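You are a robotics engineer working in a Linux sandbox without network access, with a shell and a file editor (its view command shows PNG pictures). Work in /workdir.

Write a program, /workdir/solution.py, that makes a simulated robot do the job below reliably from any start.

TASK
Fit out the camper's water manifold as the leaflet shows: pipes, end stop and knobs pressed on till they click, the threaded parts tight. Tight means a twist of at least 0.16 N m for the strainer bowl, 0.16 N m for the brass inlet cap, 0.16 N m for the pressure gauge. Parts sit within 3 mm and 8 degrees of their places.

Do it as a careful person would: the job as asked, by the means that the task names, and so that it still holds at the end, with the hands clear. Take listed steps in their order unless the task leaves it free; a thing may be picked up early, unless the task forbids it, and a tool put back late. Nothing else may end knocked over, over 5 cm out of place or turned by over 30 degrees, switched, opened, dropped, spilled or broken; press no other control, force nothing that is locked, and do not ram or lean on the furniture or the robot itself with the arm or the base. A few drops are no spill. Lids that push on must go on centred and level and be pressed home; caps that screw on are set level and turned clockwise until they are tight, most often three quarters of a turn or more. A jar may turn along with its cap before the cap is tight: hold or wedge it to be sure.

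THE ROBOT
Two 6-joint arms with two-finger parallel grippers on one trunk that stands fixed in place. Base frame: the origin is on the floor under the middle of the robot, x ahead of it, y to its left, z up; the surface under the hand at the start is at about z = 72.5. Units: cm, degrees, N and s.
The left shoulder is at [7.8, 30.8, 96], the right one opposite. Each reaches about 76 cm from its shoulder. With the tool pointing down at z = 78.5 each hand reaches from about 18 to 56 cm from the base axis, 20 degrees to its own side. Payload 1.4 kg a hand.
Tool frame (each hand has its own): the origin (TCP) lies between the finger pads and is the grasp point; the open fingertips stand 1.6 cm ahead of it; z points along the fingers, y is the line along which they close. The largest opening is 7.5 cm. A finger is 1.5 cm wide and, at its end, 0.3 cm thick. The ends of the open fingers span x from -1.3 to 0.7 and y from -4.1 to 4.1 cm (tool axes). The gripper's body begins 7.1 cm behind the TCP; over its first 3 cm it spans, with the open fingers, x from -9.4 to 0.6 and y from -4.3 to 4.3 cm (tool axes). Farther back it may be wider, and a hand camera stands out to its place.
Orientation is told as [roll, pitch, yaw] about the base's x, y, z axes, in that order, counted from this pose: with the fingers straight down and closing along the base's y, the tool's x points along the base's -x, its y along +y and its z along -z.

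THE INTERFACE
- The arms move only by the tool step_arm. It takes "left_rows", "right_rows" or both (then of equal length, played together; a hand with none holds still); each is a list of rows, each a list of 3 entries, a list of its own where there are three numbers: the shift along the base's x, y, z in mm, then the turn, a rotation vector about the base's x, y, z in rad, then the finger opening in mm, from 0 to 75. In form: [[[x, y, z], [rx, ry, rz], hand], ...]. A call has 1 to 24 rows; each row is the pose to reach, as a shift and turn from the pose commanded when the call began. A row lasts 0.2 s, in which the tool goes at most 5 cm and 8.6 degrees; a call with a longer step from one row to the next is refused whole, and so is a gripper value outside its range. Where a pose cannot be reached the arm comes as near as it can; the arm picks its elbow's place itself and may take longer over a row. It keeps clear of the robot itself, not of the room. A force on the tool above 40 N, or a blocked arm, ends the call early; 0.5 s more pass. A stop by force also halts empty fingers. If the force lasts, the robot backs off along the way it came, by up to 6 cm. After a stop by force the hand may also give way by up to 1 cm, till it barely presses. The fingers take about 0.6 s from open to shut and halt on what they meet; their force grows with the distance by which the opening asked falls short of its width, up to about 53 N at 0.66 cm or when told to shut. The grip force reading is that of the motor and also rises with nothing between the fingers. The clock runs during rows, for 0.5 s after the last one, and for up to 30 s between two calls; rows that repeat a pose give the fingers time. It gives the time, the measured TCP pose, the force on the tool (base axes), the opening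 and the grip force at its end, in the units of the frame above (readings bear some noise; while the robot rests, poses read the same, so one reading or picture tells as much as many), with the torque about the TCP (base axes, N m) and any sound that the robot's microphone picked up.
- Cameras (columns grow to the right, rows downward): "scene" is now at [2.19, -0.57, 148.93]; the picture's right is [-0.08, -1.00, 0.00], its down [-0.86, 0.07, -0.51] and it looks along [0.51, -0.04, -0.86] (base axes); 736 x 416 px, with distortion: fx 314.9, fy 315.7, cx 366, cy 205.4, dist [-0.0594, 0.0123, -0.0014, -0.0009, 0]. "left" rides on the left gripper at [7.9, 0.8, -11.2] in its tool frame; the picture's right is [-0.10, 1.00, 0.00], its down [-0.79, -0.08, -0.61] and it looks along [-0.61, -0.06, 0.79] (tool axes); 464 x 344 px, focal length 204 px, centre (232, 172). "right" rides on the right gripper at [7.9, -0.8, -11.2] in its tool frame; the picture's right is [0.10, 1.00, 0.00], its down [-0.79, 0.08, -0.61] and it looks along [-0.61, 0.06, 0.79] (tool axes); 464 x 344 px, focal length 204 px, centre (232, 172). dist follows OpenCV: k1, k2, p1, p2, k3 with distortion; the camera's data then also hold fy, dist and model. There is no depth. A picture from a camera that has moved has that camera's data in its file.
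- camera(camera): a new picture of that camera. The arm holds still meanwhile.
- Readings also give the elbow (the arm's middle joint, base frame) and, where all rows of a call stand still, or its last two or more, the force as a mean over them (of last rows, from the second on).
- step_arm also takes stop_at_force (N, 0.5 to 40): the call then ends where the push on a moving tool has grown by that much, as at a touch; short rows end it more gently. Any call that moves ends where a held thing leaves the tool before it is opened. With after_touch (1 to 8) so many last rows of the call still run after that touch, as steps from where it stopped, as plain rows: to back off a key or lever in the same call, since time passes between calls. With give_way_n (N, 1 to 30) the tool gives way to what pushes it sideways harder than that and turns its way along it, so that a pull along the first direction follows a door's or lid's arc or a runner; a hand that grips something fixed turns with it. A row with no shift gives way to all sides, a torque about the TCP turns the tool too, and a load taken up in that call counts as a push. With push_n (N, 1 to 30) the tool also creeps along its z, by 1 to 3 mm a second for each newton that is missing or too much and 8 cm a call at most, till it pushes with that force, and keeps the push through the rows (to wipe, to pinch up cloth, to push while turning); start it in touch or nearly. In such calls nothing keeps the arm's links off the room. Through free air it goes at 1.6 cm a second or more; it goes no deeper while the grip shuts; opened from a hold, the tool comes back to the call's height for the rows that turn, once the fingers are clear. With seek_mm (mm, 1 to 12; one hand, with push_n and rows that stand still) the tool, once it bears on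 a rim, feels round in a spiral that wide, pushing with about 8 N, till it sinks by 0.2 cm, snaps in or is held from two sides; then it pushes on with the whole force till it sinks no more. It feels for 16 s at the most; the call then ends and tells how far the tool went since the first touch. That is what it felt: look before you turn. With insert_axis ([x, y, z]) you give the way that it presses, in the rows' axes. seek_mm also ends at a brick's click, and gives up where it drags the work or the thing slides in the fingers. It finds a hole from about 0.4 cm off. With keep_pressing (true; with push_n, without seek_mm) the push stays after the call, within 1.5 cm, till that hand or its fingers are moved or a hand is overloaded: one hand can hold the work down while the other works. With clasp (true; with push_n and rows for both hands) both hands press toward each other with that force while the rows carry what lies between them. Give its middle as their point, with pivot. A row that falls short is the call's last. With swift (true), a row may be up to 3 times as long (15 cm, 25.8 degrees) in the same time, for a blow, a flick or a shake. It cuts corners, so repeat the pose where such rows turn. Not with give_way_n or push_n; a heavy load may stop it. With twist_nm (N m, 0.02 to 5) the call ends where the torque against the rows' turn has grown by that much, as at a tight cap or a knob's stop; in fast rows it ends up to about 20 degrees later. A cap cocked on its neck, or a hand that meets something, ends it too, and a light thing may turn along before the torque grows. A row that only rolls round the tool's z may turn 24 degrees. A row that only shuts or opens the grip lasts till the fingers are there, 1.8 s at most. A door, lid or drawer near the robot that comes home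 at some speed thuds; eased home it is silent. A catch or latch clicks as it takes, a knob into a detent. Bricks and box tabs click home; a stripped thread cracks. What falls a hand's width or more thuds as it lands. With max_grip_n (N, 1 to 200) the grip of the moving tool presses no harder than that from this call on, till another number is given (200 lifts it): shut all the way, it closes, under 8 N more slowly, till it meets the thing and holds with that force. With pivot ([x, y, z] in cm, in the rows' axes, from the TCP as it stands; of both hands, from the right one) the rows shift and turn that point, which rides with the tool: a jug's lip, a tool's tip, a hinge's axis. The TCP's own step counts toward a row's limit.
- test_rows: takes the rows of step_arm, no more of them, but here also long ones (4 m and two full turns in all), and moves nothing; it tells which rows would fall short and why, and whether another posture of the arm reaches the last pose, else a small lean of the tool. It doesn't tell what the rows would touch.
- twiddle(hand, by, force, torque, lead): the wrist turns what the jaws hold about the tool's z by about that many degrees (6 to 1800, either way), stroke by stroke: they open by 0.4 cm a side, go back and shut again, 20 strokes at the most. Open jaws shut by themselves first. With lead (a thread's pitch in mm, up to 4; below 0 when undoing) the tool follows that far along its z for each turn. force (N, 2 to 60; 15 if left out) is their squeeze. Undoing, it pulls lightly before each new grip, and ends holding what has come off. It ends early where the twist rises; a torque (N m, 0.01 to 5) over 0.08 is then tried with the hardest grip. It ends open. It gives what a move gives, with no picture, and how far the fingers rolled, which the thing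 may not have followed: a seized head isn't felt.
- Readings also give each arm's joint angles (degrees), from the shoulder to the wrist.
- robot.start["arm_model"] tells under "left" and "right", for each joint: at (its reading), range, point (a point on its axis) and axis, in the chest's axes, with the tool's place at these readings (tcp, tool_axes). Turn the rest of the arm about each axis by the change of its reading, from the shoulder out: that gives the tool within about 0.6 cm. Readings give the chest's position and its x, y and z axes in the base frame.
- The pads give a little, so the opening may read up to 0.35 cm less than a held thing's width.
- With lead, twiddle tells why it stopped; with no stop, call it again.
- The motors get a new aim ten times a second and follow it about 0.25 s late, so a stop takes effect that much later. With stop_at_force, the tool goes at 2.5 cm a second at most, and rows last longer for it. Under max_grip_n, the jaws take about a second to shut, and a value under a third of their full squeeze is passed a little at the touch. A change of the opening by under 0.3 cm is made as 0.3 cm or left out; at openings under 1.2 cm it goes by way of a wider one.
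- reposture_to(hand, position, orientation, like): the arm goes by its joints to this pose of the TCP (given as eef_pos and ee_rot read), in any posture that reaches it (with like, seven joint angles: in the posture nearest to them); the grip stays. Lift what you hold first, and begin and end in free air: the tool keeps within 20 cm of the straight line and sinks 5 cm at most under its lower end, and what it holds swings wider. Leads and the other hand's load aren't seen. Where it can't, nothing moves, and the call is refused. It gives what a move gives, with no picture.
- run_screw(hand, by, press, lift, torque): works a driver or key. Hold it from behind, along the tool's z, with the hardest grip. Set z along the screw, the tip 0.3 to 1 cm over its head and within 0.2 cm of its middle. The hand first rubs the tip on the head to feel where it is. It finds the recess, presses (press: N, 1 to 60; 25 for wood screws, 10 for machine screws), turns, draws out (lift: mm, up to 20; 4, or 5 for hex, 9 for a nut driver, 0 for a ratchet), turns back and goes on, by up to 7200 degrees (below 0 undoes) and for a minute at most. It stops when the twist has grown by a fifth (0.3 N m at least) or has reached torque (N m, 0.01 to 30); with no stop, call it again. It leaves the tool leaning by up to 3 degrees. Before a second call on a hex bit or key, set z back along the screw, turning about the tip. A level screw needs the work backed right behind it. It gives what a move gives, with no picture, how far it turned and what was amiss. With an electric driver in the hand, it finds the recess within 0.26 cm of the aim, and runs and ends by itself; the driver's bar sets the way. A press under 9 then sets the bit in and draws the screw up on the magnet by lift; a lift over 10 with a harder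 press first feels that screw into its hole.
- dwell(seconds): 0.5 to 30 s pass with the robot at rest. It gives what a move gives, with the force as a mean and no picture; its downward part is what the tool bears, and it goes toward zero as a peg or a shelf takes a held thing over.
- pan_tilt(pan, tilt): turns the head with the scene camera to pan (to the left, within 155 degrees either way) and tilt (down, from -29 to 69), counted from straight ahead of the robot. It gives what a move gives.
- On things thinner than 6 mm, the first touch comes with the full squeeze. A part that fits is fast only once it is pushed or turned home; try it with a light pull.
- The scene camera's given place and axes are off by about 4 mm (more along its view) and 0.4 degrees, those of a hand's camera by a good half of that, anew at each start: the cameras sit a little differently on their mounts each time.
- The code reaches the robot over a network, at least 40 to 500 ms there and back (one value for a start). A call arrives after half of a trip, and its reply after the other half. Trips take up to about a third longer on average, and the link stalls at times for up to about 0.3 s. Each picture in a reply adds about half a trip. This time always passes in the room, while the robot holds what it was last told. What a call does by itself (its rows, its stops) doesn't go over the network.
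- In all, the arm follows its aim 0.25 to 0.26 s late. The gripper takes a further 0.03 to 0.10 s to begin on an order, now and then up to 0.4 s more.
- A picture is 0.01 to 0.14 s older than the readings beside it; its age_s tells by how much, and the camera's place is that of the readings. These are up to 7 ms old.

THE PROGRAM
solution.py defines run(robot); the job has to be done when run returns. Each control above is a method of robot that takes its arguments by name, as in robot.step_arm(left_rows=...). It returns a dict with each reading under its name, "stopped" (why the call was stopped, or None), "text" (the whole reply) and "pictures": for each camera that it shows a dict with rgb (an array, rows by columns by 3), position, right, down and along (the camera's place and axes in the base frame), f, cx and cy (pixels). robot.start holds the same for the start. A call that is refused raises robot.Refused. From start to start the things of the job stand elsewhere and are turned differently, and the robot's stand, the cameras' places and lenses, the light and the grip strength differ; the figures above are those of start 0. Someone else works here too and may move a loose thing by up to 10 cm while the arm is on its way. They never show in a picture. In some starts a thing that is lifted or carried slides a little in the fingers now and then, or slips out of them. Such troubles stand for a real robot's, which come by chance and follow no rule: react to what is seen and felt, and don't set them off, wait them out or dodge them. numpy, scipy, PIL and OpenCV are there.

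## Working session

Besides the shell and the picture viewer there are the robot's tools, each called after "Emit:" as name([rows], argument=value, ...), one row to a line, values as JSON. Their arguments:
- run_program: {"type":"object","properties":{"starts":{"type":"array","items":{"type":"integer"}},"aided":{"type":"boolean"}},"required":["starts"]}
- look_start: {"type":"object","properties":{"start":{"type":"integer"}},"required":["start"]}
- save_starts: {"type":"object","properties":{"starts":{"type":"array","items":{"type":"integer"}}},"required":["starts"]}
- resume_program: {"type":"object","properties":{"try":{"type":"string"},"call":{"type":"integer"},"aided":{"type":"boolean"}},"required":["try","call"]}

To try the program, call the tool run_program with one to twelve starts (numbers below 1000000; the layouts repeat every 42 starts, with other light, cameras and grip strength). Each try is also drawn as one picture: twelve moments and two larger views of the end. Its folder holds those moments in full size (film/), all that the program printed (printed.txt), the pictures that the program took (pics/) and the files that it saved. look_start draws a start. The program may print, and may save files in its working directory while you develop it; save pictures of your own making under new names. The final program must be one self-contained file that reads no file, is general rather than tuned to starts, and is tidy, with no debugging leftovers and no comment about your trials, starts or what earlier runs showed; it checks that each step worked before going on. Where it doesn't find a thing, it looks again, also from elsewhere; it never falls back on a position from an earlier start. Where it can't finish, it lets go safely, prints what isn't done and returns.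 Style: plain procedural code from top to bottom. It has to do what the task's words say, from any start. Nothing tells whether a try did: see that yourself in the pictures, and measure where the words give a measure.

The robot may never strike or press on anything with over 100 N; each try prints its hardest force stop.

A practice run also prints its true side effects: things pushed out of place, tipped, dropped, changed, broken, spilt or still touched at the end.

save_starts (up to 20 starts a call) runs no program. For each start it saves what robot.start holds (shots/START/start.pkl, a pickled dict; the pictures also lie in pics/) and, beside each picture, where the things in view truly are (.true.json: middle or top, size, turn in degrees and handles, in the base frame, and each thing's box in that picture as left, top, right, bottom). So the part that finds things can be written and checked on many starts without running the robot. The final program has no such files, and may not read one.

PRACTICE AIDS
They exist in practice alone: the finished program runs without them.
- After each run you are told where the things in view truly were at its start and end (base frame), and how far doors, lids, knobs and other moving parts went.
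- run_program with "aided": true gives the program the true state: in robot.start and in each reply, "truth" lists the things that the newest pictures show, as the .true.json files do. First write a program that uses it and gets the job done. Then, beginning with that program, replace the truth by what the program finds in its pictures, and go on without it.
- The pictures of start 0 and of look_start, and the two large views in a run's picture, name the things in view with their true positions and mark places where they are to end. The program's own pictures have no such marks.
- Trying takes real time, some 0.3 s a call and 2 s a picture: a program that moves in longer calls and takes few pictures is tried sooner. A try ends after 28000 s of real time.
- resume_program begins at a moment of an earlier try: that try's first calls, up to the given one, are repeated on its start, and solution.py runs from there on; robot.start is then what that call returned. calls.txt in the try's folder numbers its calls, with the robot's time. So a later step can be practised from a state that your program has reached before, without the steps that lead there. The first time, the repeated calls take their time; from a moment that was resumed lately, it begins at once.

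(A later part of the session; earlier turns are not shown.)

View /workdir/tmp/a.png

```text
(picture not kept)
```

```bash
cd /workdir && ls && wc -l src/*.py && cat src/g_skill.py
```

```text
G.json
G3.pkl
V.pkl
V2.pkl
ba0.py
ba1.py
ba2.py
ba3.py
bx.sh
cal1.py
crop.py
ed.py
feas.py
fin.py
fing.py
fing2.py
geo.py
hist.py
kin.py
lab.py
mock.py
mont.py
mq.py
mt.py
mv.py
o.sh
pg.py
pics
pv.py
rp.py
runs
shots
sm.py
solution.py
src
src_021
src_023
src_024
src_028
src_029
src_031
src_035
src_old
start0
t1.py
t10.py
t11.py
t12.py
t13.py
t14.py
t15.py
t16.py
t17.py
t18.py
t19.py
t2.py
t20.py
t21.py
t22.py
t23.py
t24.py
t25.py
t26.py
t27.py
t28.py
t29.py
t3.py
t30.py
t31.py
t32.py
t4.py
t40.py
t41.py
t42.py
t43.py
t44.py
t45.py
t46.py
t47.py
t48.py
t49.py
t5.py
t50.py
t51.py
t52.py
t53.py
t54.py
t55.py
t6.py
t7.py
t8.py
t9.py
tab.py
tmp
trk.py
w.sh
x1.py
x2.py
x3.py
x3a.py
x3b.py
x3c.py
x4.py
x5.py
x6.py
x_base.py
x_cap.py
x_drop.py
x_hold.py
x_rec.py
  248 src/a_head.py
  122 src/b_kin.py
  315 src/c_vis.py
  244 src/d_find.py
   22 src/dev.py
  149 src/e_move.py
  176 src/f_plan.py
  488 src/g_skill.py
   85 src/h_run.py
 1849 total
# ---------------------------------------------------------------- getting to know the table and the arms

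def survey(job):
    """Finds the panel and the loose parts afresh, with the head turned other ways while something is missing."""
    for arm in job["arms"].values():
        park(job, arm)
    job["parts"] = [part for part in job["parts"] if "seat" in part]
    for pan, tilt in ((0, 58), (20, 54), (-22, 54), (0, 46)):
        job["robot"].pan_tilt(pan=pan, tilt=tilt)
        view = new_view(take_picture(job, "scene"))
        balance(view, project(view, MAP[36:100:4, 70:230:4]))
        if find_panel(job, view):
            if "table" not in job:
                job["table"] = find_table(view)
            job["leaflet"], job["board"] = find_leaflet(job, view), find_board(job, view)
            find_parts(job, view)
            job["clutter"] = find_clutter(job, view)
            trace('SURVEY', missing_kinds(job), len(job['clutter']), job['board'][0])  # dev
            if not missing_kinds(job):
                break
    if "table" not in job:
        raise Setback("the manifold panel is nowhere to be seen")


def take_turn(job, arm):
    """Clears the table for one arm."""
    for other in job["arms"].values():
        if other is not arm:
            park(job, other)


def calibrate(job, arm):
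    """Looks at the panel from several postures to learn how far the arm's readings are off."""
    take_turn(job, arm)
    hand, good = arm["hand"], 0
    distance, way = norm((job["origin"] - shoulder(hand)) * LEVEL), bearing(hand, job["origin"])
    for aside, reach, height, tilt, yaw in ((0, 42, 20, 15, 0), (22, 37, 15, 8, -25), (-6, 54, 14, 32, 30),
                                            (0, 36, 22, 10, 15), (8, 48, 17, 25, -15)):
        spot = shoulder(hand) + turn(UP * (way + SIDE[hand] * aside * DEG))[:, 0] * min(reach, distance - 4)
        travel(job, arm, LEVEL * spot + UP * (TABLE + height), tool_axes(way + SIDE[hand] * yaw * DEG, tilt * DEG), 6)
        if arm["lens"] is arm["given lens"]:
            locate_lens(arm, take_picture(job, hand), job["reply"][hand + "_width"])
        good += look(job, arm)["anchored"]
        if good == 3:
            arm["calibrated"] = True
            trace('CALIB', hand, arm['errors'][:9] / DEG, arm['errors'][9:12])  # dev
            return
    raise Setback(f"the {hand} hand's camera does not find the panel")


def search_by_hand(job, kind):
    """Looks over the table with the hands' cameras for a part that the head doesn't see."""
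    for hand, arm in job["arms"].items():
        for yaw, reach, tilt in ((-35, 50, 22), (-10, 50, 22), (15, 50, 22), (0, 27, 0), (-45, 32, 0)):
            take_turn(job, arm)
            spot = shoulder(hand) + turn(UP * SIDE[hand] * yaw * DEG) @ [reach, 0, -4]
            travel(job, arm, spot, tool_axes(SIDE[hand] * yaw * DEG, tilt * DEG), 4)
            find_parts(job, look(job, arm))
            if loose_parts(job, kind):
                return
    job["range"] += 12
    raise Setback(f"the {kind} is nowhere to be seen")


# ---------------------------------------------------------------- picking up and setting down

def loose_parts(job, kind=None):
    return [part for part in job["parts"] if part["state"] == "loose" and kind in (None, part["kind"])]


def way_out(axes):
    """A steep way up along which the open jaws pass what lies between them."""
    return unit(UP - 0.6 * axes[2, 1] * axes[:, 1])


def rise(job, arm, height):
    tcp, axes = true_pose(arm, arm["aim"])
    creep(job, arm, tcp + height * (UP if arm["held"] else way_out(axes)), axes)


def sight_neighbours(job, view, part):
    """Refines the places of the loose parts round a part, which the hand has to keep clear of."""
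    for other in loose_parts(job):
        if other is not part and norm(other["foot"] - part["foot"]) < 12:
            fit = fit_part(job, view, other, other["foot"], other["axis"], 0.4 * np.eye(6, 2), (6, 3, 2))
            if fit.share > 0.7:
                other["foot"] = fit.foot


def look_from_aside(job, arm, part, axes):
    """Looks at a part once more with the wrist rolled by a quarter turn, which swings the camera round it."""
    rolled = axes @ turn(UP * np.copysign(np.pi / 2, arm["aim"][5]))
    go_over(job, arm, middle_of(part) - 4.5 * axes[:, 2], rolled)
    with suppress(Setback):
        sight_part(job, look(job, arm), part)


def approach(job, arm, part, grip):
    """Hovers over a part and looks at it. Returns the tool's axes for the grip, or None if it no longer suits."""
    take_turn(job, arm)
    arm["opening"] = float(opening_for(grip))
    planned, tcp, axes = best_stance(*stances(job, arm, part, part["foot"], part["axis"], grip[None]))
    for _ in range(4):
        job["trying"] = [(tcp, axes)]
        go_over(job, arm, tcp + 4 * way_out(axes), axes)
        view = look(job, arm)
        doubtful = not sight_part(job, view, part) and len(part["votes"]) == 1
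        sight_neighbours(job, view, part)
        if doubtful:
            look_from_aside(job, arm, part, axes)
        choices = stances(job, arm, part, part["foot"], part["axis"], grip[None])
        if choices[0].min() > planned + 1.5:
            break
        _, new_tcp, new_axes = best_stance(*choices)
        if not doubtful and norm(new_tcp - tcp) < 1.2 and norm(turn_vector(new_axes @ axes.T)) < 15 * DEG:
            return new_axes
        tcp, axes = new_tcp, new_axes
    return None


def grasp(job, arm, kind, grip, force=200):
    """Shuts the fingers and checks that they met the part."""
    width = set_fingers(job, arm, 0, force)
    trace('grasp', width, grip[7]) if abs(width - grip[7]) > .4 else 0  # dev
    if abs(width + 0.15 - grip[7]) > 0.45 + abs(grip[4]):
        set_fingers(job, arm, max(width + 1, opening_for(grip)))
        raise Setback(f"the fingers did not get hold of the {kind}")


def note_load(arm, part, grip, foot, axis):
    """Notes that the arm holds a part, with the grip that was planned and the pose in the tool that it got."""
    part["gripped"] = part["in hand"] = foot, axis
    part["state"], part["grip"], arm["held"] = "held", grip, part


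def pick_up(job, arm, part, grip, axes):
    """Goes down round a sighted part, fixes its place by a second line of sight, grips it and lifts it."""
    balls, offset, (foot, depth) = hand_balls(arm["hand"], arm["opening"]), -axes @ grip[:3], part["seen"]
    dip = UP * max(0.15 - clearance(job, balls, part["foot"] + offset[None], axes[None])[1].min(), 0)
    freedom = np.c_[np.diag([0.13, 0.13, 0.1, 0.02, 0.02, 0.07]), depth]
    for height in (3, 0.7):
        creep(job, arm, foot + offset + dip + height * way_out(axes), axes)
    for _ in range(2):
        settle(job, arm, foot + offset + dip + 0.15 * UP, axes, 0.3)
        view = look(job, arm)
        fit = fit_part(job, view, part, foot, part["axis"], freedom, (7, 4, 2))
        shift = norm(fit.foot - foot) * (fit.share > 0.38)
        tr(job, 'low', part, *fit[:3], 'by', 10 * (fit.foot - foot), dip[2])  # dev
        foot, part["axis"] = fit[:2] if shift else (foot, part["axis"])
        if shift < 0.6:
            break
    if settle(job, arm, foot + offset + dip, axes, 0.15, 3) > 0.4:
        raise Setback(f"the hand does not get down to the {part['kind']}")
    if dip.any():
        follow(job, arm, shaken([joints_for(arm, foot + offset, axes)] * 6, 1.5))
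    tcp, axes = pose_now(job, arm)
    grasp(job, arm, part["kind"], grip, 200 if grip[6] < 1.5 and not dip.any() else 12)
    foot, axis = axes.T @ (foot - tcp), axes.T @ part["axis"]
    foot[1], axis[1] = grip[1], grip[4]
    note_load(arm, part, grip, foot, unit(axis))
    rise(job, arm, 3)
    job["trying"] = []


def still_holds(job, arm):
    return job["reply"][arm["hand"] + "_width"] > 0.8


def sight_load(job, arm):
    """Finds how the held part sits between the fingers, where it may have slid down or turned."""
    part, view = arm["held"], look(job, arm)
    if not still_holds(job, arm):
        raise Setback(f"the {part['kind']} has slipped out of the fingers")
    (tcp, axes), (foot, axis) = view["tool"], part["gripped"]
    skew = 0.12 * (abs(axis[1]) > 0.2)
    freedom = np.kron(np.eye(2), axes) @ np.diag([0.2, 0.07, 0.2, 0.01 + skew, 0.05 + skew, 0.01 + skew])
    best = unmoved = fit_part(job, view, part, tcp + axes @ foot, axes @ axis, freedom, (6, 3, 2))
    to_beat = best.share + 0.06
    for angle in (0, -0.3, 0.3, -0.6, 0.6):
        for slide in (0, -0.5, -1, -1.5, 0.5) if not angle or best.share < 0.6 else ():
            turned = axes @ turn([0, angle, 0])
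            guess = tcp + axes @ PADS[0] + turned @ (foot - PADS[0])
            fit = fit_part(job, view, part, guess + slide * UP, turned @ axis,
                           np.c_[freedom * (2 if angle else 1), 0.6 * np.eye(6)[2]], (6, 4, 3, 2))
            merit = fit.share - 0.14 * bool(angle)
            if merit > to_beat and explains_more(view, part["kind"], fit, unmoved):
                best, to_beat = fit, merit
    tr(job, 'load', part, *best[:3], 'slid', 10 * (axes.T @ (best[0] - tcp) - foot), 'MULTI' if best is not unmoved else '')  # dev
    if best.share > 0.3:
        part["in hand"] = axes.T @ (best.foot - tcp), axes.T @ best.axis
    if best.share > 0.5 and best is not unmoved:
        part["gripped"] = part["in hand"]


def grip_now(arm):
    return np.r_[(*arm["held"]["in hand"], arm["held"]["grip"][6:])]


def holding_at(arm, foot, axes, axis=UP):
    """The tool pose, with axes near those given, that has the held part at foot and axis."""
    own_foot, own_axis = arm["held"]["in hand"]
    axes = swing(axes @ own_axis, axis) @ axes
    return foot - axes @ own_foot, axes


def load_pose(job, arm):
    tcp, axes = pose_now(job, arm)
    return tcp + axes @ arm["held"]["in hand"][0], axes @ arm["held"]["in hand"][1]


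def let_go(job, arm):
    """Opens the fingers, notes where the part stays, and lifts the hand off it."""
    part = arm["held"]
    part["foot"], part["axis"] = load_pose(job, arm)
    part["state"], part["votes"], arm["held"] = "loose", [], None
    if "seat" in part:
        part.update(state="seated", foot=seat_place(job, part["seat"], KINDS[part["kind"]].home), axis=UP)
    set_fingers(job, arm, job["reply"][arm["hand"] + "_width"] + 1.7)
    rise(job, arm, 3.5)


def set_down(job, arm, foot, axis):
    """Sets the held part down in this pose, or as it hangs if it has turned far in the fingers."""
    part = arm["held"]
    axes = best_stance(*stances(job, arm, part, foot, axis, part["grip"][None], 15, 0.17))[2]
    go_over(job, arm, *holding_at(arm, foot + UP, axes, axis))
    sight_load(job, arm)
    if angle_between(axes @ part["in hand"][1], axis) > 15 * DEG:
        axis = axes @ part["in hand"][1]
        foot = resting_foot(part["kind"], LEVEL * foot + TABLE * UP, axis)
    tcp, axes = holding_at(arm, foot, axes, axis)
    heights = clearance(job, hand_balls(arm["hand"], 4), tcp[None], axes[None])[1]
    settle(job, arm, tcp - UP * min(heights.min(), 0.12), axes, tries=1)
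    let_go(job, arm)


def put_aside(job, arm):
    """Sets the held part down on a free spot: so that it rests there, or else as low as the hand can bring it."""
    part, hand = arm["held"], arm["hand"]
    part["grip"] = grip_now(arm)
    places = resting_places(job, part)
    costs = [stances(job, arm, part, foot, axis, part["grip"][None], 15, 0.17)[0].min() + cost
             for foot, axis, cost in places]
    if np.isfinite(min(costs)):
        set_down(job, arm, *places[np.argmin(costs)][:2])
    else:
        spot = min(places, key=lambda place: abs(norm(place[0] - shoulder(hand)) - 45))[0]
        go_over(job, arm, spot, tool_axes(bearing(hand, spot), 0), 0.8)
        let_go(job, arm)


def drag(job, part):
    """Draws a part to where it can be gripped, with the shut fingers hooked over it."""
    way, arm, axes = plan_drag(job, part)
    take_turn(job, arm)
    arm["opening"], planned = 6.0, behind(part, way) - axes @ TIP
    go_over(job, arm, planned + 3 * (UP + way), axes)
    sight_part(job, look(job, arm), part)
    tcp = behind(part, way) - axes @ TIP
    if norm(tcp - planned) < 2:
        set_fingers(job, arm, 0, 12)
        for height in (2, 0):
            settle(job, arm, tcp + height * UP, axes, tries=1)
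            trace('drag', pose_now(job, arm)[0] - tcp - height * UP)  # dev
        creep(job, arm, tcp + DRAG * way, axes)
        rise(job, arm, 4)
        part.update(foot=part["foot"] + (DRAG - 1) * way, votes=[])


def fetch(job, seat, aside=None):
    """Gets a part for the seat into a hand with a grip that suits the seat, or only moves the given part aside."""
    for _ in range(8):
        if not loose_parts(job, seat[0]):
            search_by_hand(job, seat[0])
        part, arm, grip, place = plan(job, [aside] if aside else loose_parts(job, seat[0]), seat, bool(aside))
        if arm is None:
            drag(job, part)
        elif (axes := approach(job, arm, part, grip)) is not None:
            pick_up(job, arm, part, grip, axes)
            if place:
                set_down(job, arm, *place[:2])
            if aside or not place:
                return arm
    raise Setback(f"the {seat[0]} would not come to lie so that it can be fitted")


# ---------------------------------------------------------------- fitting the parts

def pressing(arm, foot, axes, force):
    """The joint angles to ask for so that the held part, upright at foot, bears down with this force."""
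    return leaning(arm["hand"], joints_for(arm, *holding_at(arm, foot, axes)), arm["held"]["in hand"][0], force)


def hover(job, arm, seat):
    """Brings the held part to just over its seat, and returns the tool's axes there."""
    part = arm["held"]
    rim = KINDS[part["kind"]].rim
    axes = best_stance(*seat_stances(job, arm, part, seat, part["grip"][None]))[2]
    go_over(job, arm, *holding_at(arm, seat_place(job, seat, rim + 1.5), axes), 2.5)
    sight_load(job, arm)
    grip, planned = grip_now(arm), part["grip"]
    if norm(grip[:3] - planned[:3]) > 0.5 or angle_between(grip[3:6], planned[3:6]) > 6 * DEG:
        axes = best_stance(*seat_stances(job, arm, part, seat, grip[None]))[2]
    top = KINDS["screen"].home + length_of("screen") if part["kind"] == "bowl" else rim
    settle(job, arm, *holding_at(arm, seat_place(job, seat, top + 0.7), axes))
    sight_load(job, arm)
    if top > rim:
        settle(job, arm, *holding_at(arm, seat_place(job, seat, top + 0.5), axes))
        comes_off(job, arm, seat, axes)
        sight_load(job, arm)
    return axes


def comes_off(job, arm, seat, axes):
    """Moves the held part gently to a little over the seat's rim. Returns whether it has come free of the seat."""
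    rim = KINDS[arm["held"]["kind"]].rim
    way = way_to(arm, *holding_at(arm, seat_place(job, seat, rim + 0.9), axes), 0.2)
    follow(job, arm, shaken(np.vstack([way, [way[-1]] * 6]), 1.7))
    trace('pull', load_pose(job, arm)[0] - seat_place(job, seat, rim))  # dev
    return load_pose(job, arm)[0][2] > TABLE + rim + 0.3


def enter(job, arm, seat, axes):
    """Lowers the held part onto the seat and feels round in a spiral till it sinks. Returns whether it did."""
    kind = KINDS[arm["held"]["kind"]]
    rim = wanted = seat_place(job, seat, kind.rim)
    heights = np.r_[[0.6] * 4, np.linspace(0.6, -0.15, 12), [-0.15] * 3]
    follow(job, arm, shaken([pressing(arm, rim + UP * height, axes, 0) for height in heights], 2))
    job["drift"], correction = 0.25, np.zeros(3)
    for count in range(14):
        foot = load_pose(job, arm)[0]
        if foot[2] < TABLE + kind.sunk:
            trace('entered', count, 10 * (foot - rim))  # dev
            return True
        correction += 0.7 * (wanted - foot) * LEVEL * bool(count)
        wanted = rim + turn(UP * 1.3 * count)[:, 0] * 0.08 * max(count - 1, 0) ** 0.7
        aim = LEVEL * (wanted + correction) + UP * (min(foot[2], rim[2]) - 0.15)
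        follow(job, arm, shaken([pressing(arm, aim, axes, 1)] * 8, 2))
    trace('NOT entered', 10 * (foot - rim))  # dev
    return False


def press(job, arm, seat, axes):
    """Presses the held part straight down: lightly, or harder and harder till it clicks. Returns whether it did."""
    kind = KINDS[arm["held"]["kind"]]
    most = 37.5 if kind.joint == "click" else 2.5
    if job["reply"][arm["hand"] + "_grasp_force"] < 0.8 * most:
        set_fingers(job, arm, 0)
    home, clicks = seat_place(job, seat, kind.home + 0.05), job["clicks"]
    for force in np.arange(2.5, most + 0.1, 2.5):
        ramp = np.linspace(pressing(arm, home, axes, force - 2.5), pressing(arm, home, axes, force), 6)
        if play(job, arm, shaken(ramp, 1.3))["stopped"] or job["clicks"] > clicks:
            break
    trace('pressed', force, job['clicks'] - clicks, 10 * (load_pose(job, arm)[0] - home), job['reply'][arm['hand'] + '_contact_force'])  # dev
    play(job, arm, np.linspace(arm["aim"], pressing(arm, home, axes, 0), 9)[1:])
    return job["clicks"] > clicks


def catch_thread(job, arm, seat, axes):
    """Gives the held part a first turn under a light push, and tries with a light pull whether it has caught."""
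    foot = seat_place(job, seat, KINDS[arm["held"]["kind"]].sunk - 0.1)
    turns = turn(np.outer(DEG * np.r_[0, 0, 0, 0:-21:-2.5], UP)) @ axes
    follow(job, arm, shaken([pressing(arm, foot, turned, 2.5) for turned in turns], 1.5))
    return not comes_off(job, arm, seat, turns[-1])


def standing_height(job, arm, part):
    """Looks how far above its place a part stands on its seat. That is infinite if the part isn't there."""
    view, kind = look(job, arm), KINDS[part["kind"]]
    freedom = np.diag([0.2, 0.2, 0.3, 0.05, 0.05, 0.05])
    best = at_home = fit_part(job, view, part, part["foot"], UP, freedom, (6, 3, 2))
    for height in np.arange(0.5, kind.rim - kind.home, 0.5):
        fit = fit_part(job, view, part, part["foot"] + height * UP, UP, freedom, (6, 3, 2))
        if fit.share > best.share + 0.06 and explains_more(view, part["kind"], fit, at_home):
            best = fit
    tr(job, 'SITS', part, *best[:3], 10 * (best.foot - part['foot']))  # dev
    offset = best.foot - part["foot"]
    return offset[2] if best.share > 0.25 and norm(LEVEL * offset) < 0.6 else np.inf


def set_on(job, arm, seat):
    """Puts the held part on its seat and lets go: pressed till it clicks, set down, or caught in its thread.

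    A picture says least about the part's distance from the camera, so further tries vary that.
    """
    part, axes = arm["held"], hover(job, arm, seat)
    kind = KINDS[part["kind"]]
    for farther in (0, 0.35, -0.35):
        foot, axis = part["in hand"]
        part["in hand"] = foot + farther * axes.T @ unit(LEVEL * (axes @ (foot - arm["lens"]))), axis
        if enter(job, arm, seat, axes) or kind.joint == "thread":
            part["seat"] = seat
            if kind.joint == "thread":
                stays = catch_thread(job, arm, seat, axes)
            else:
                part["done"] = press(job, arm, seat, axes)
                stays = part["done"] or kind.joint == "loose" or load_pose(job, arm)[0][2] < TABLE + kind.home + 0.2
            if stays:
                let_go(job, arm)
                part["done"] |= standing_height(job, arm, part) < 0.5 and kind.joint == "loose"
                return
            del part["seat"]
        comes_off(job, arm, seat, axes)
        sight_load(job, arm)
    raise Setback(f"the {part['kind']} would not go onto its seat")


def press_again(job, part):
    """Takes a fresh grip on a part that stands on its seat and presses it home, or else takes it off."""
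    seat, grips, arms = part["seat"], grips_of(part["kind"]), list(job["arms"].values())
    costs = grips[:, 6] + [seat_stances(job, arm, part, seat, grips)[0].min(1) + arm["parked"] for arm in arms]
    hand, choice = np.unravel_index(costs.argmin(), costs.shape)
    arm, grip = arms[hand], grips[choice]
    _, tcp, axes = best_stance(*seat_stances(job, arm, part, seat, grip[None]))
    take_turn(job, arm)
    arm["opening"] = float(opening_for(grip))
    go_over(job, arm, tcp + 3.5 * UP, axes)
    height = standing_height(job, arm, part)
    if np.isfinite(height):
        tcp = part["foot"] + (height + 0.2) * UP - axes @ grip[:3]
        creep(job, arm, tcp, axes)
        settle(job, arm, tcp, axes)
        grasp(job, arm, part["kind"], grip)
        note_load(arm, part, grip, grip[:3], grip[3:6])
        part["done"] = press(job, arm, seat, axes) or not comes_off(job, arm, seat, axes)
    if not part["done"]:
        del part["seat"]
        raise Setback(f"the {part['kind']} does not stay on its seat")
    let_go(job, arm)


def turned_since(job, arm, axes):
    return -turn_vector(pose_now(job, arm)[1] @ axes.T)[2]


def resists(job, arm, middle):
    """Asks for a small clockwise turn. Only a firm twist keeps the soft wrist two degrees short of it."""
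    tcp, axes = pose_now(job, arm)
    turns = turn(np.outer(-PROBE * np.array([0.25, 0.5, 0.75, 1, 1, 1]), UP))
    follow(job, arm, joints_for(arm, middle + turns @ (tcp - middle), turns @ axes))
    trace('probe', turned_since(job, arm, axes) / DEG, job['reply'][arm['hand'] + '_moment'][2])  # dev
    return turned_since(job, arm, axes) < PROBE - 2 * DEG


def screw_tight(job, part):
    """Turns a part that has caught its thread clockwise, stroke by stroke, till it resists in two grips running.

    A part that is neither seen nor felt on its seat counts as lost.
    """
    seat, kind = part["seat"], KINDS[part["kind"]]
    arm, grip, stroke = plan_strokes(job, part, seat)
    take_turn(job, arm)
    arm["opening"], resisted = float(opening_for(grip)), 0

    def tcp_for(axes):
        height = max(kind.home + 0.6 - PITCH * part["turned"] / (2 * np.pi), kind.home)
        return seat_place(job, seat, height) - axes @ grip[:3]

    go_over(job, arm, tcp_for(stroke[0]) + 2.5 * UP, stroke[0])
    if np.isinf(standing_height(job, arm, part)) and not part["turned"]:
        del part["seat"]
    creep(job, arm, tcp_for(stroke[0]), stroke[0])
    for _ in range(90):
        settle(job, arm, tcp_for(stroke[0]), stroke[0], 0.2)
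        miss = norm(look(job, arm)["tool"][0] - tcp_for(stroke[0]))
        if miss > 0.25 and settle(job, arm, tcp_for(stroke[0]), stroke[0], 0.2) > 0.6:
            raise Setback(f"the hand does not get down to the {part['kind']}")
        grasp(job, arm, part["kind"], grip, 105 / radius_of(part["kind"]))
        part["seat"], before = seat, pose_now(job, arm)[1]
        resisted = resisted + 1 if resists(job, arm, part["foot"]) else 0
        if not resisted:
            play(job, arm, joints_for(arm, tcp_for(stroke[2:]), stroke[2:]), twist_nm=TWIST)
        turned = turned_since(job, arm, before)
        part["turned"], job["drift"] = part["turned"] + turned, 0.2
        trace('stroke', round(turned / DEG), round(part['turned'] / DEG), bool(job['reply']['stopped']), job['reply'][arm['hand'] + '_moment'][2], [(t['yaw'], t['foot_top_z'][0], t['centre'][:2]) for t in [truth_near(middle_of(part) + UP * .3)] if t])  # dev
        set_fingers(job, arm, opening_for(grip))
        run_down = part["turned"] > 900 * DEG
        if resisted >= (2 if run_down else 4):
            rise(job, arm, 3.5)
            part["done"] = standing_height(job, arm, part) < 0.45 or run_down
            return
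        if part["turned"] > 2200 * DEG:
            break
        back = stroke[:max(int(turned / (4 * DEG)), 1)][::-2]
        follow(job, arm, shaken(joints_for(arm, tcp_for(back), back), 1.2))
    raise Setback(f"the {part['kind']} does not come tight")
```

```bash
cd /workdir && cat src/a_head.py src/e_move.py
```

```text
"""Fits out the camper water manifold in the order of its leaflet.

The head camera finds the panel and the loose parts. The panel's outline in the hand pictures tells where
the hands truly are, and each part's outline tells where it lies or how it sits between the fingers.
A part that no single grip takes to its seat is set down on the table and gripped anew.
Lengths are in cm, angles in radians.
"""
from collections import namedtuple
from contextlib import suppress

import cv2
import numpy as np
from scipy import ndimage
from scipy.spatial import ConvexHull
from scipy.spatial.transform import Rotation

DEG = np.pi / 180
UP = np.array([0.0, 0.0, 1.0])
LEVEL = 1 - UP
TABLE = 72.5
SIDE = {"left": 1, "right": -1}
PITCH = 0.18  # of the threads, about
TWIST = 0.25  # N m at which a stroke on a thread ends
PROBE = 5 * DEG  # the turn that tries a thread; the wrist yields by one degree to 0.17 N m
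DRAG = 6.0  # how far a part is drawn at a time where no grip gets at it
REGRIP = 6  # what setting a part down costs in the choice of grips

BLUE, RED, WHITE, BRASS = (55, 95, 185), (195, 52, 46), (180, 176, 170), (155, 115, 35)
GREY, DARK, WOOD, GLASS = (105, 105, 106), (45, 45, 45), (135, 112, 86), (112, 126, 133)
PAPER, LIT_PAPER, MESH = (200, 193, 185), (255, 255, 255), (75, 72, 70)
# Two colours in one: of the faces that look up, and of the others.
BLUE_PLASTIC, RED_PLASTIC, GREY_PLASTIC = (*BLUE, 43, 55, 92), (*RED, 125, 34, 24), (*GREY, 62, 58, 55)
STEEL, DIAL, POLISHED = (150, 148, 146, 90, 80, 68), (215, 213, 210, 130, 125, 120), (185, 142, 55, 115, 80, 22)
NO_DRUMS = np.zeros((0, 18))
BORE_SHADE = 0.4

# shape: a stack of drums (from, to, radius, bore, colour), counted from the foot, the end that goes on first
# tilts: the degrees from upright at which the part can rest; grip: how far from its foot it is held
# rim, sunk, home: the foot's height where it meets its seat, where it has surely entered, and at the end
Kind = namedtuple("Kind", "shape tilts grip rim sunk home joint")
PIPE = (0, 90), 5.0, 5.42, 4.6, 3.6, "click"
KNOB = (0, 68, 95, 180), 1.7, 5.7, 5.2, 4.8, "click"
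KINDS = {
    "blue pipe": Kind([(0, 6.5, 0.76, 0.55, BLUE_PLASTIC)], *PIPE),
    "red pipe": Kind([(0, 6.5, 0.76, 0.55, RED_PLASTIC)], *PIPE),
    "end stop": Kind([(0, 2.5, 0.76, 0, GREY_PLASTIC), (2.5, 3.78, 1.12, 0, GREY_PLASTIC)],
                     (82, 0, 180), 3.15, *PIPE[2:]),
    "blue knob": Kind([(0, 1.13, 1.03, 0.45, BLUE_PLASTIC), (1.13, 2.15, 1.42, 0, BLUE_PLASTIC)], *KNOB),
    "red knob": Kind([(0, 1.13, 1.03, 0.45, RED_PLASTIC), (1.13, 2.15, 1.42, 0, RED_PLASTIC)], *KNOB),
    "screen": Kind([(0, 0.3, 1.28, 0.92, STEEL), (0.3, 3.25, 1.28, 0.92, MESH), (3.25, 3.55, 1.28, 0.92, STEEL)],
                   (0, 90), 2.5, 5.6, 4.8, 4.2, "loose"),
    "bowl": Kind([(0, 1.09, 2.43, 2.1, (30, 26, 22)), (1.09, 4.3, 2.3, 0, GLASS)],
                 (0, 92, 180), 3.0, 5.05, 4.89, 4.2, "thread"),
    "cap": Kind([(0, 1.15, 1.62, 1.33, POLISHED), (1.15, 1.47, 1.62, 0, POLISHED)],
                (0, 90, 180), 0.85, 5.3, 5.0, 4.2, "thread"),
    "gauge": Kind([(0, 1.5, 0.6, 0, BRASS), (1.5, 3.48, 2.06, 0, STEEL), (3.48, 3.49, 2.06, 0, DIAL)],
                  (0, 45, 92, 180), 2.5, 5.8, 5.62, 4.9, "thread"),
}
REVERSIBLE = "blue pipe", "red pipe", "screen"

# The leaflet's steps: each part with its seat's x and y from the middle of the panel.
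STEPS = [
    [("end stop", 4.0, -13.5), ("blue pipe", 4.0, 5.5), ("blue pipe", 4.0, 0.8),
     ("red pipe", 4.0, -3.9), ("red pipe", 4.0, -8.6)],
    [("red knob", -3.8, -8.6), ("red knob", -3.8, -3.9), ("blue knob", -3.8, 0.8), ("blue knob", -3.8, 5.5)],
    [("screen", 3.6, 11.8)],
    [("bowl", 3.6, 11.8)],
    [("gauge", -3.8, -14.0), ("cap", -4.2, 11.8)],
]
PLATE, BOARD, STAND = np.array([[7.65, 16.5, 1.3], [8.5, 5.5, 2.0], [18, 45, 86]])
HOLE = 1.4  # how deep the pipes stand in the parts board
LEAFLET = np.array([[x, y, z] for x, z in ((0, 0), (15, 26.5), (18, 0)) for y in (-21.2, 21.2)])

# The arm, and the hand in its tool axes; the finger is the one on the +y side, shut.
JOINT_AXES = np.eye(3)[[2, 1, 1, 1, 0, 2]]
LINKS = np.array([[2, 0, 0], [0, 0, 26.4], [24.5, 0, 6], [0, 0, -7.4], [0, 0, 0], [-4.4, 0, -16.63]])
JOINT_LOW = DEG * np.array([-140, -80, -76, -170, -85, -115])
JOINT_HIGH = DEG * np.array([140, 112, 80, -6, 85, 115])
STICTION = DEG * np.array([0.3, 0.6, -0.65, 0.65, 0.35, 0.3])
STIFFNESS = np.array([80, 80, 80, 10, 10, 10])
TOOL_DOWN = np.diag([-1.0, 1.0, -1.0])
FINGER = np.array([[0.7, 0, 1.6], [0.7, 0.25, 1.6], [-0.2, 0, 1.6], [0.7, 0.6, -0.7], [0.7, 0, -0.7],
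                   [-2.45, 0, -0.7], [0.7, 2.75, -6], [0.7, 0, -6], [-4.5, 0, -2.8], [-7.5, 0, -6]])
TIP = np.array([0.25, 0, 1.55])
PADS = np.array([[0, 0, 0.8], [0.12, 0, 1.0], [0.25, 0, 1.2], [0.35, 0, 1.35]])

# The table top as a map with two cells to the cm.
MAP = np.stack(np.meshgrid(np.arange(18, 90, 0.5), np.arange(-75, 75, 0.5), TABLE, indexing="ij"), -1)[:, :, 0]


class Setback(Exception):
    """A step did not work out."""


# ---------------------------------------------------------------- geometry

def norm(v):
    return np.linalg.norm(v, axis=-1)


def unit(v):
    return v / np.maximum(norm(v), 1e-9)[..., None]


def turn(vector):
    """The matrix of a rotation vector, or of each of many."""
    vector = np.array(vector, float)
    return Rotation.from_rotvec(vector.reshape(-1, 3)).as_matrix().reshape(vector.shape + (3,))


def turn_vector(matrix):
    return Rotation.from_matrix(matrix).as_rotvec()


def angle_between(a, b):
    return np.arccos(np.clip(unit(a) @ unit(b), -1, 1))


def swing(a, b):
    """The shortest turn that takes direction a to direction b."""
    return turn(unit(np.cross(a, b)) * angle_between(a, b))


def drum(start, end, radius, colour, bore=0, edges="tbs"):
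    """A cylinder as one row; edges names those to track: top, bottom, sides, inner rims."""
    return [*start, *end, radius, bore, *np.resize(colour, 6), *[e in edges for e in "tbsi"]]


def post(x, y, low, high, radius, colour, bore=0, edges="tbs"):
    return drum([x, y, low], [x, y, high], radius, colour, bore, edges)


def block(corners, colour):
    """A convex body as its planes and its colour."""
    return np.unique(ConvexHull(corners).equations.round(6), axis=0), colour


def box_corners(origin, axes, size):
    """The corners of a box that stands on its origin; size is half its length, half its width, its height."""
    return origin + (np.array([[x, y, z] for x in (-1, 1) for y in (-1, 1) for z in (0, 1)]) * size) @ axes.T


def drum_distances(points, drums):
    """The distance of each point from each drum, below zero inside."""
    axes, middles = unit(drums[:, 3:6] - drums[:, :3]), (drums[:, :3] + drums[:, 3:6]) / 2
    along = np.abs(points @ axes.T - (middles * axes).sum(1))
    squares = (points ** 2).sum(1)[:, None] - 2 * points @ middles.T + (middles ** 2).sum(1)
    across = np.sqrt(np.maximum(squares - along ** 2, 0)) - drums[:, 6]
    along -= norm(middles - drums[:, :3])
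    return np.where((across > 0) & (along > 0), np.sqrt(across ** 2 + along ** 2), np.maximum(across, along))


# ---------------------------------------------------------------- the things on the table

def part_drums(kind, foot, axis):
    return np.array([drum(foot + low * axis, foot + high * axis, radius, colour, bore,
                          "" if high - low < 0.1 else "tbsi" if bore else "tbs")
                     for low, high, radius, bore, colour in KINDS[kind].shape], float)


def length_of(kind):
    return KINDS[kind].shape[-1][1]


def radius_of(kind):
    return max(row[2] for row in KINDS[kind].shape)


def middle_of(part):
    return part["foot"] + part["axis"] * length_of(part["kind"]) / 2


def extent(kind, cosine):
    """How far a part reaches from its foot in a direction with this cosine to its axis."""
    sine = np.sqrt(np.maximum(1 - cosine ** 2, 0))
    return np.max([end * cosine + row[2] * sine for row in KINDS[kind].shape for end in row[:2]], axis=0)


def behind(part, way):
    """Where fingertips are set down to draw a resting part a level way: just past it, and a little under its top."""
    kind, foot, axis = part["kind"], part["foot"], part["axis"]
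    past = extent(kind, -way @ axis) + way @ axis * length_of(kind) / 2 + 1.0
    height = max(foot[2] + extent(kind, axis[2]) - 0.9, TABLE + 0.5)
    return LEVEL * middle_of(part) - past[..., None] * way + height * UP


def resting_foot(kind, spot, axis):
    """The foot of a part that rests, with its middle over the spot, on a level top through that spot."""
    return spot - LEVEL * axis * length_of(kind) / 2 + UP * extent(kind, -axis[2])


def resting_axes(tilts, step):
    return [turn(UP * yaw * DEG) @ [np.sin(tilt * DEG), 0, np.cos(tilt * DEG)]
            for tilt in tilts for yaw in range(0, 360 if tilt % 180 else 1, step)]


def seat_place(job, seat, height):
    return job["origin"] + job["axes"] @ [seat[1], seat[2], height]


def panel_drums(origin, axes):
    rows = []
    for y, colour in zip((5.5, 0.8, -3.9, -8.6, -13.5), (BLUE, BLUE, RED, RED, GREY)):
        rows += [post(4, y, 5.02, 5.42, 1.29, colour, 0.8), post(4, y, 1.3, 5.02, 1.31, WHITE, 0.8, "s"),
                 drum([-3.8, y, 2.5], [4, y, 2.5], 0.91, WHITE, 0, "s")]
        if colour != GREY:
            rows += [post(-3.8, y, 4.48, 4.82, 1.24, colour), post(-3.8, y, 2.4, 4.48, 1.28, WHITE, 0, "s"),
                     post(-3.8, y, 4.82, 5.71, 0.38, BRASS), post(-3.8, y, 1.3, 2.4, 0.9, WHITE, 0, "")]
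    rows += [post(-3.8, -14, 4.81, 5.83, 1.18, BRASS, 0.72), post(-3.8, -14, 1.3, 4.81, 1.17, WHITE, 0, ""),
             post(-4.2, 11.8, 4.4, 5.28, 1.22, BRASS), post(-4.2, 11.8, 1.3, 4.4, 1.45, BRASS, 0, ""),
             post(3.6, 11.8, 1.3, 4.2, 2.6, WHITE), post(3.6, 11.8, 4.2, 5.04, 1.96, WHITE, 1.7, "t"),
             post(3.6, 11.8, 4.2, 5.55, 0.9, WHITE, 0, ""),
             drum([-3.8, 7.5, 2.82], [-3.8, -0.8, 2.82], 1.31, WHITE, 0, "s"),
             drum([-3.8, -2.3, 2.82], [-3.8, -15.3, 2.82], 1.31, WHITE, 0, "s"),
             drum([-4.2, 11.8, 2.5], [3.6, 11.8, 2.5], 0.9, WHITE, 0, ""),
             drum([-3.8, 7, 2.5], [3.6, 11.8, 2.5], 0.9, WHITE, 0, "")]
    drums = np.array(rows, float)
    drums[:, :6] = (drums[:, :6].reshape(-1, 3) @ axes.T + origin).reshape(-1, 6)
    return drums


def surroundings(job, without=None):
    """The drums and the blocks of all known things at rest."""
    drums = [part_drums(part["kind"], part["foot"], part["axis"])
             for part in job["parts"] if part is not without and part["state"] != "held"]
    blocks = [block(box_corners(job["origin"], job["axes"], PLATE), DARK)]
    if "board" in job:
        blocks.append(block(box_corners(*job["board"], BOARD), WOOD))
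    if "leaflet" in job:
        blocks.append(block(job["leaflet"], LIT_PAPER))
    return np.vstack([panel_drums(job["origin"], job["axes"])] + drums), blocks


def with_panel_moved(job, motion):
    """A copy of the job in which the panel and the parts on it are shifted and turned."""
    origin, spin = job["origin"] + motion[:3], turn(motion[3:])
    parts = [dict(part, foot=origin + spin @ (part["foot"] - job["origin"]), axis=spin @ part["axis"])
             if part["state"] == "seated" else part for part in job["parts"]]
    return dict(job, origin=origin, axes=spin @ job["axes"], parts=parts)


def move_panel(job, motion):
    moved = with_panel_moved(job, motion)
    job["origin"], job["axes"] = moved["origin"], moved["axes"]
    for part, other in zip(job["parts"], moved["parts"]):
        part.update(other)


# ---------------------------------------------------------------- moving

def hand_balls(hand, opening):
    """Balls (x, y, z, radius) in the tool's axes that stand for the hand: its camera and body, then the fingers."""
    balls = [[8.6, 0.8 * SIDE[hand], -12.1, 2.1], [4.5, 0, -12, 1.8], [-4.4, 0, -14, 4.5], [-4.4, 0, -22, 4.5]]
    balls += [[x, y, -9.2, 2.2] for x in (-1.6, -7.2) for y in (-3.5, 0, 3.5)]
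    balls += [[-8.6, y, -5.8, 1.05] for y in (-3.3, -1.1, 1.1, 3.3)]
    for z, back, thickness, count in ((1.45, -0.15, 0.3, 2), (0.5, -1.1, 0.4, 3), (-0.7, -2.1, 0.62, 3),
                                      (-2.2, -3.2, 1.2, 3), (-4, -4.4, 1.9, 3), (-6, -6, 2.75, 3)):
        balls += [[x, sign * (opening + thickness) / 2, z, thickness / 2]
                  for x in np.linspace(back, 0.7 - thickness / 2, count) for sign in (-1, 1)]
    return np.array(balls)


def load_balls(kind, foot, axis):
    return np.array([[*(foot + along * axis), row[2]] for row in KINDS[kind].shape
                     for along in np.linspace(*row[:2], 7)[1::2]])


def clearance(job, balls, tcps, axes, without=None):
    """For each tool pose and ball, how far it stays from all things, and from the table."""
    points = tcps[:, None] + balls[:, :3] @ axes.transpose(0, 2, 1)
    flat = points.reshape(-1, 3)
    drums, blocks = surroundings(job, without)
    drums = np.vstack([drums, job["clutter"]])
    gaps = np.full(len(flat), 99.0)
    for planes, _ in blocks + [block(box_corners(np.zeros(3), np.eye(3), STAND), DARK)]:
        gaps = np.minimum(gaps, (planes[:, :3] @ flat.T + planes[:, 3:]).max(0))
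    for group in np.array_split(drums[drums[:, 1].argsort()], 8):
        ends, reach = group[:, :6].reshape(-1, 3), group[:, 6].max() + balls[:, 3].max() + 3
        near = ((flat > ends.min(0) - reach) & (flat < ends.max(0) + reach)).all(1)
        gaps[near] = np.minimum(gaps[near], drum_distances(flat[near], group).min(1))
    return gaps.reshape(-1, len(balls)) - balls[:, 3], points[..., 2] - TABLE - balls[:, 3]


def play(job, arm, path, **options):
    """Sends a path of motor readings in calls of 24 rows; stops at the first call that is stopped or falls short."""
    hand, path = arm["hand"], np.vstack([arm["aim"], path])
    tcps, axes = forward(hand, path)
    sizes = np.maximum(norm(np.diff(tcps, axis=0)) / 4.3, norm(turn_vector(axes[1:] @ axes[:-1].mT)) / 0.13)
    path = np.vstack([np.linspace(a, b, int(size) + 2)[1:] for a, b, size in zip(path, path[1:], sizes)])
    for batch in np.array_split(path, (len(path) + 23) // 24):
        (aim, aim_axes), lead = forward(hand, arm["aim"]), arm["aim"] - joints_now(job, arm)
        rows = [[(10 * (tcp - aim)).tolist(), turn_vector(axes @ aim_axes.T).tolist(), 10 * arm["opening"]]
                for tcp, axes in zip(*forward(hand, batch))]
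        job["reply"] = reply = job["robot"].step_arm(**{hand + "_rows": rows}, **options)
        arm["aim"], arm["parked"] = batch[-1], False
        job["clicks"] += any(sound in reply["text"].partition("heard")[2] for sound in ("snap", "click"))
        trace_move(arm, reply, options)  # dev
        if reply["stopped"] or "out of reach" in reply["text"]:
            arm["aim"], arm["aim known"] = joints_now(job, arm) + (0 if reply["stopped"] else lead), False
            break
    return job["reply"]


def follow(job, arm, path):
    """Plays a path on which nothing should stop the arm."""
    stopped = play(job, arm, path)["stopped"]
    if stopped:
        raise Setback(f"the {arm['hand']} arm was stopped: {stopped}")
    if norm(pose_now(job, arm)[0] - true_pose(arm, path[-1])[0]) > 5:
        arm["aim"], arm["aim known"] = joints_now(job, arm), False
        raise Setback(f"the {arm['hand']} arm did not get where it was sent")


def way_to(arm, tcp, axes, step=1.5):
    """The straight path from the present aim to a true pose."""
    start, start_axes = true_pose(arm, arm["aim"])
    spin = turn_vector(axes @ start_axes.T)
    bend = np.abs(joints_for(arm, tcp, axes) - arm["aim"]).max()
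    shares = np.linspace(0, 1, int(max(norm(tcp - start) / step, bend / (3 * DEG))) + 2)[1:, None]
    return joints_for(arm, start + shares * (tcp - start), turn(shares * spin) @ start_axes)


def eased(hand, path, pace):
    """The path spaced anew, so that the arm speeds up and slows down gently, and goes slowly when stretched."""
    steps = np.maximum(norm(np.diff(forward(hand, path)[0], axis=0)) / 4, np.abs(np.diff(path, axis=0)).max(1) / 0.11)
    marks = np.r_[0, np.cumsum(steps * np.where(path[1:, 2] < -56 * DEG, 2.5, 1))]
    times = marks[-1] * np.sin(np.linspace(0, np.pi / 2, int(1.5 * marks[-1] / pace) + 3)[1:]) ** 2
    return np.array([np.interp(times, marks, joint) for joint in path.T]).T


def shaken(path, sizes):
    """The path with a small to and fro in every joint, which keeps the joints from sticking."""
    return np.vstack([path + np.outer((-1) ** np.arange(len(path)) * sizes, STICTION), path[-1]])


def creep(job, arm, tcp, axes):
    """Goes slowly to a true pose, on a line that the joints' friction does not bend."""
    follow(job, arm, shaken(way_to(arm, tcp, axes, 0.3), 1.4))


def settle(job, arm, tcp, axes, within=0.12, tries=2, free=False):
    """Moves to a true pose nearby and shakes the joints' friction out. Returns by how much the tool misses it.

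    A large miss is put down to the aim only in free air, since elsewhere the hand may rest on something.
    """
    for count in range(tries):
        way = way_to(arm, tcp, axes)
        follow(job, arm, np.vstack([way, shaken([way[-1]] * 17, np.linspace(2.6, 0.6, 17))]))
        miss = norm((pose_now(job, arm)[0] - tcp) * [1, 1, 0.5])
        trust = min(0.4, 0.1 / miss) if arm["aim known"] and not (free and count) else 1
        arm["aim"], arm["aim known"] = way[-1] + trust * (joints_now(job, arm) - way[-1]), True
        trace('  settle', 10 * (pose_now(job, arm)[0] - tcp), trust, way[-1][2] / DEG) if miss > .45 else 0  # dev
        if miss < within:
            break
    return miss


def travel(job, arm, tcp, axes, margin=2.5):
    """Takes the hand over all things in its way to the lowest free place at or above a pose, and returns that."""
    hand, arm["play"] = arm["hand"], np.zeros(15)
    balls = hand_balls(hand, arm["opening"] or job["reply"][hand + "_width"])
    if arm["held"]:
        balls = np.vstack([balls, load_balls(arm["held"]["kind"], *arm["held"]["in hand"])])
    ends = inverse(hand, *true_pose(arm, arm["aim"])), inverse(hand, tcp, axes)
    tcps, turns = forward(hand, np.linspace(*ends, int(np.abs(ends[1] - ends[0]).max() / (2 * DEG)) + 2))
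    at_ends = np.minimum(*clearance(job, balls, tcps[[0, -1]], turns[[0, -1]])).min(1)
    margins = np.clip(at_ends - 0.1 + 0.3 * norm(tcps[:, None] - tcps[[0, -1]]), 0.8, margin).min(1)
    for _ in range(50):
        low = np.minimum(*clearance(job, balls, tcps, turns)).min(1) < margins
        if not low.any():
            break
        tcps[:, 2] += 0.7 * ndimage.uniform_filter1d(ndimage.maximum_filter1d(low * 1.0, 9), 5)
    down = np.linspace(tcps[-1], tcp, 20)
    free = np.minimum(*clearance(job, balls, down, np.tile(axes, (20, 1, 1)))).min(1) > margins[-1] - 0.1
    down = down[:max(np.cumprod(free).sum(), 1)]
    path = [arm["aim"], way_to(arm, tcps[0], turns[0]), joints_for(arm, tcps, turns), joints_for(arm, down, axes)]
    follow(job, arm, eased(hand, np.vstack(path), 0.7 if arm["held"] else 1))
    return down[-1], axes


def go_over(job, arm, tcp, axes, margin=2.0):
    settle(job, arm, *travel(job, arm, tcp, axes, margin), 0.4, 3, free=True)


def park(job, arm):
    """Takes an arm out of the other's way and out of the head's view."""
    if not arm["parked"]:
        place = shoulder(arm["hand"]) + [8, 24 * SIDE[arm["hand"]], 2]
        travel(job, arm, place, tool_axes(bearing(arm["hand"], place), 0))
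        arm["parked"] = True


def set_fingers(job, arm, opening, force=200):
    arm["opening"] = float(np.clip(opening, 0, 7.5))
    return play(job, arm, [arm["aim"]] * 3, max_grip_n=force)[arm["hand"] + "_width"]
```

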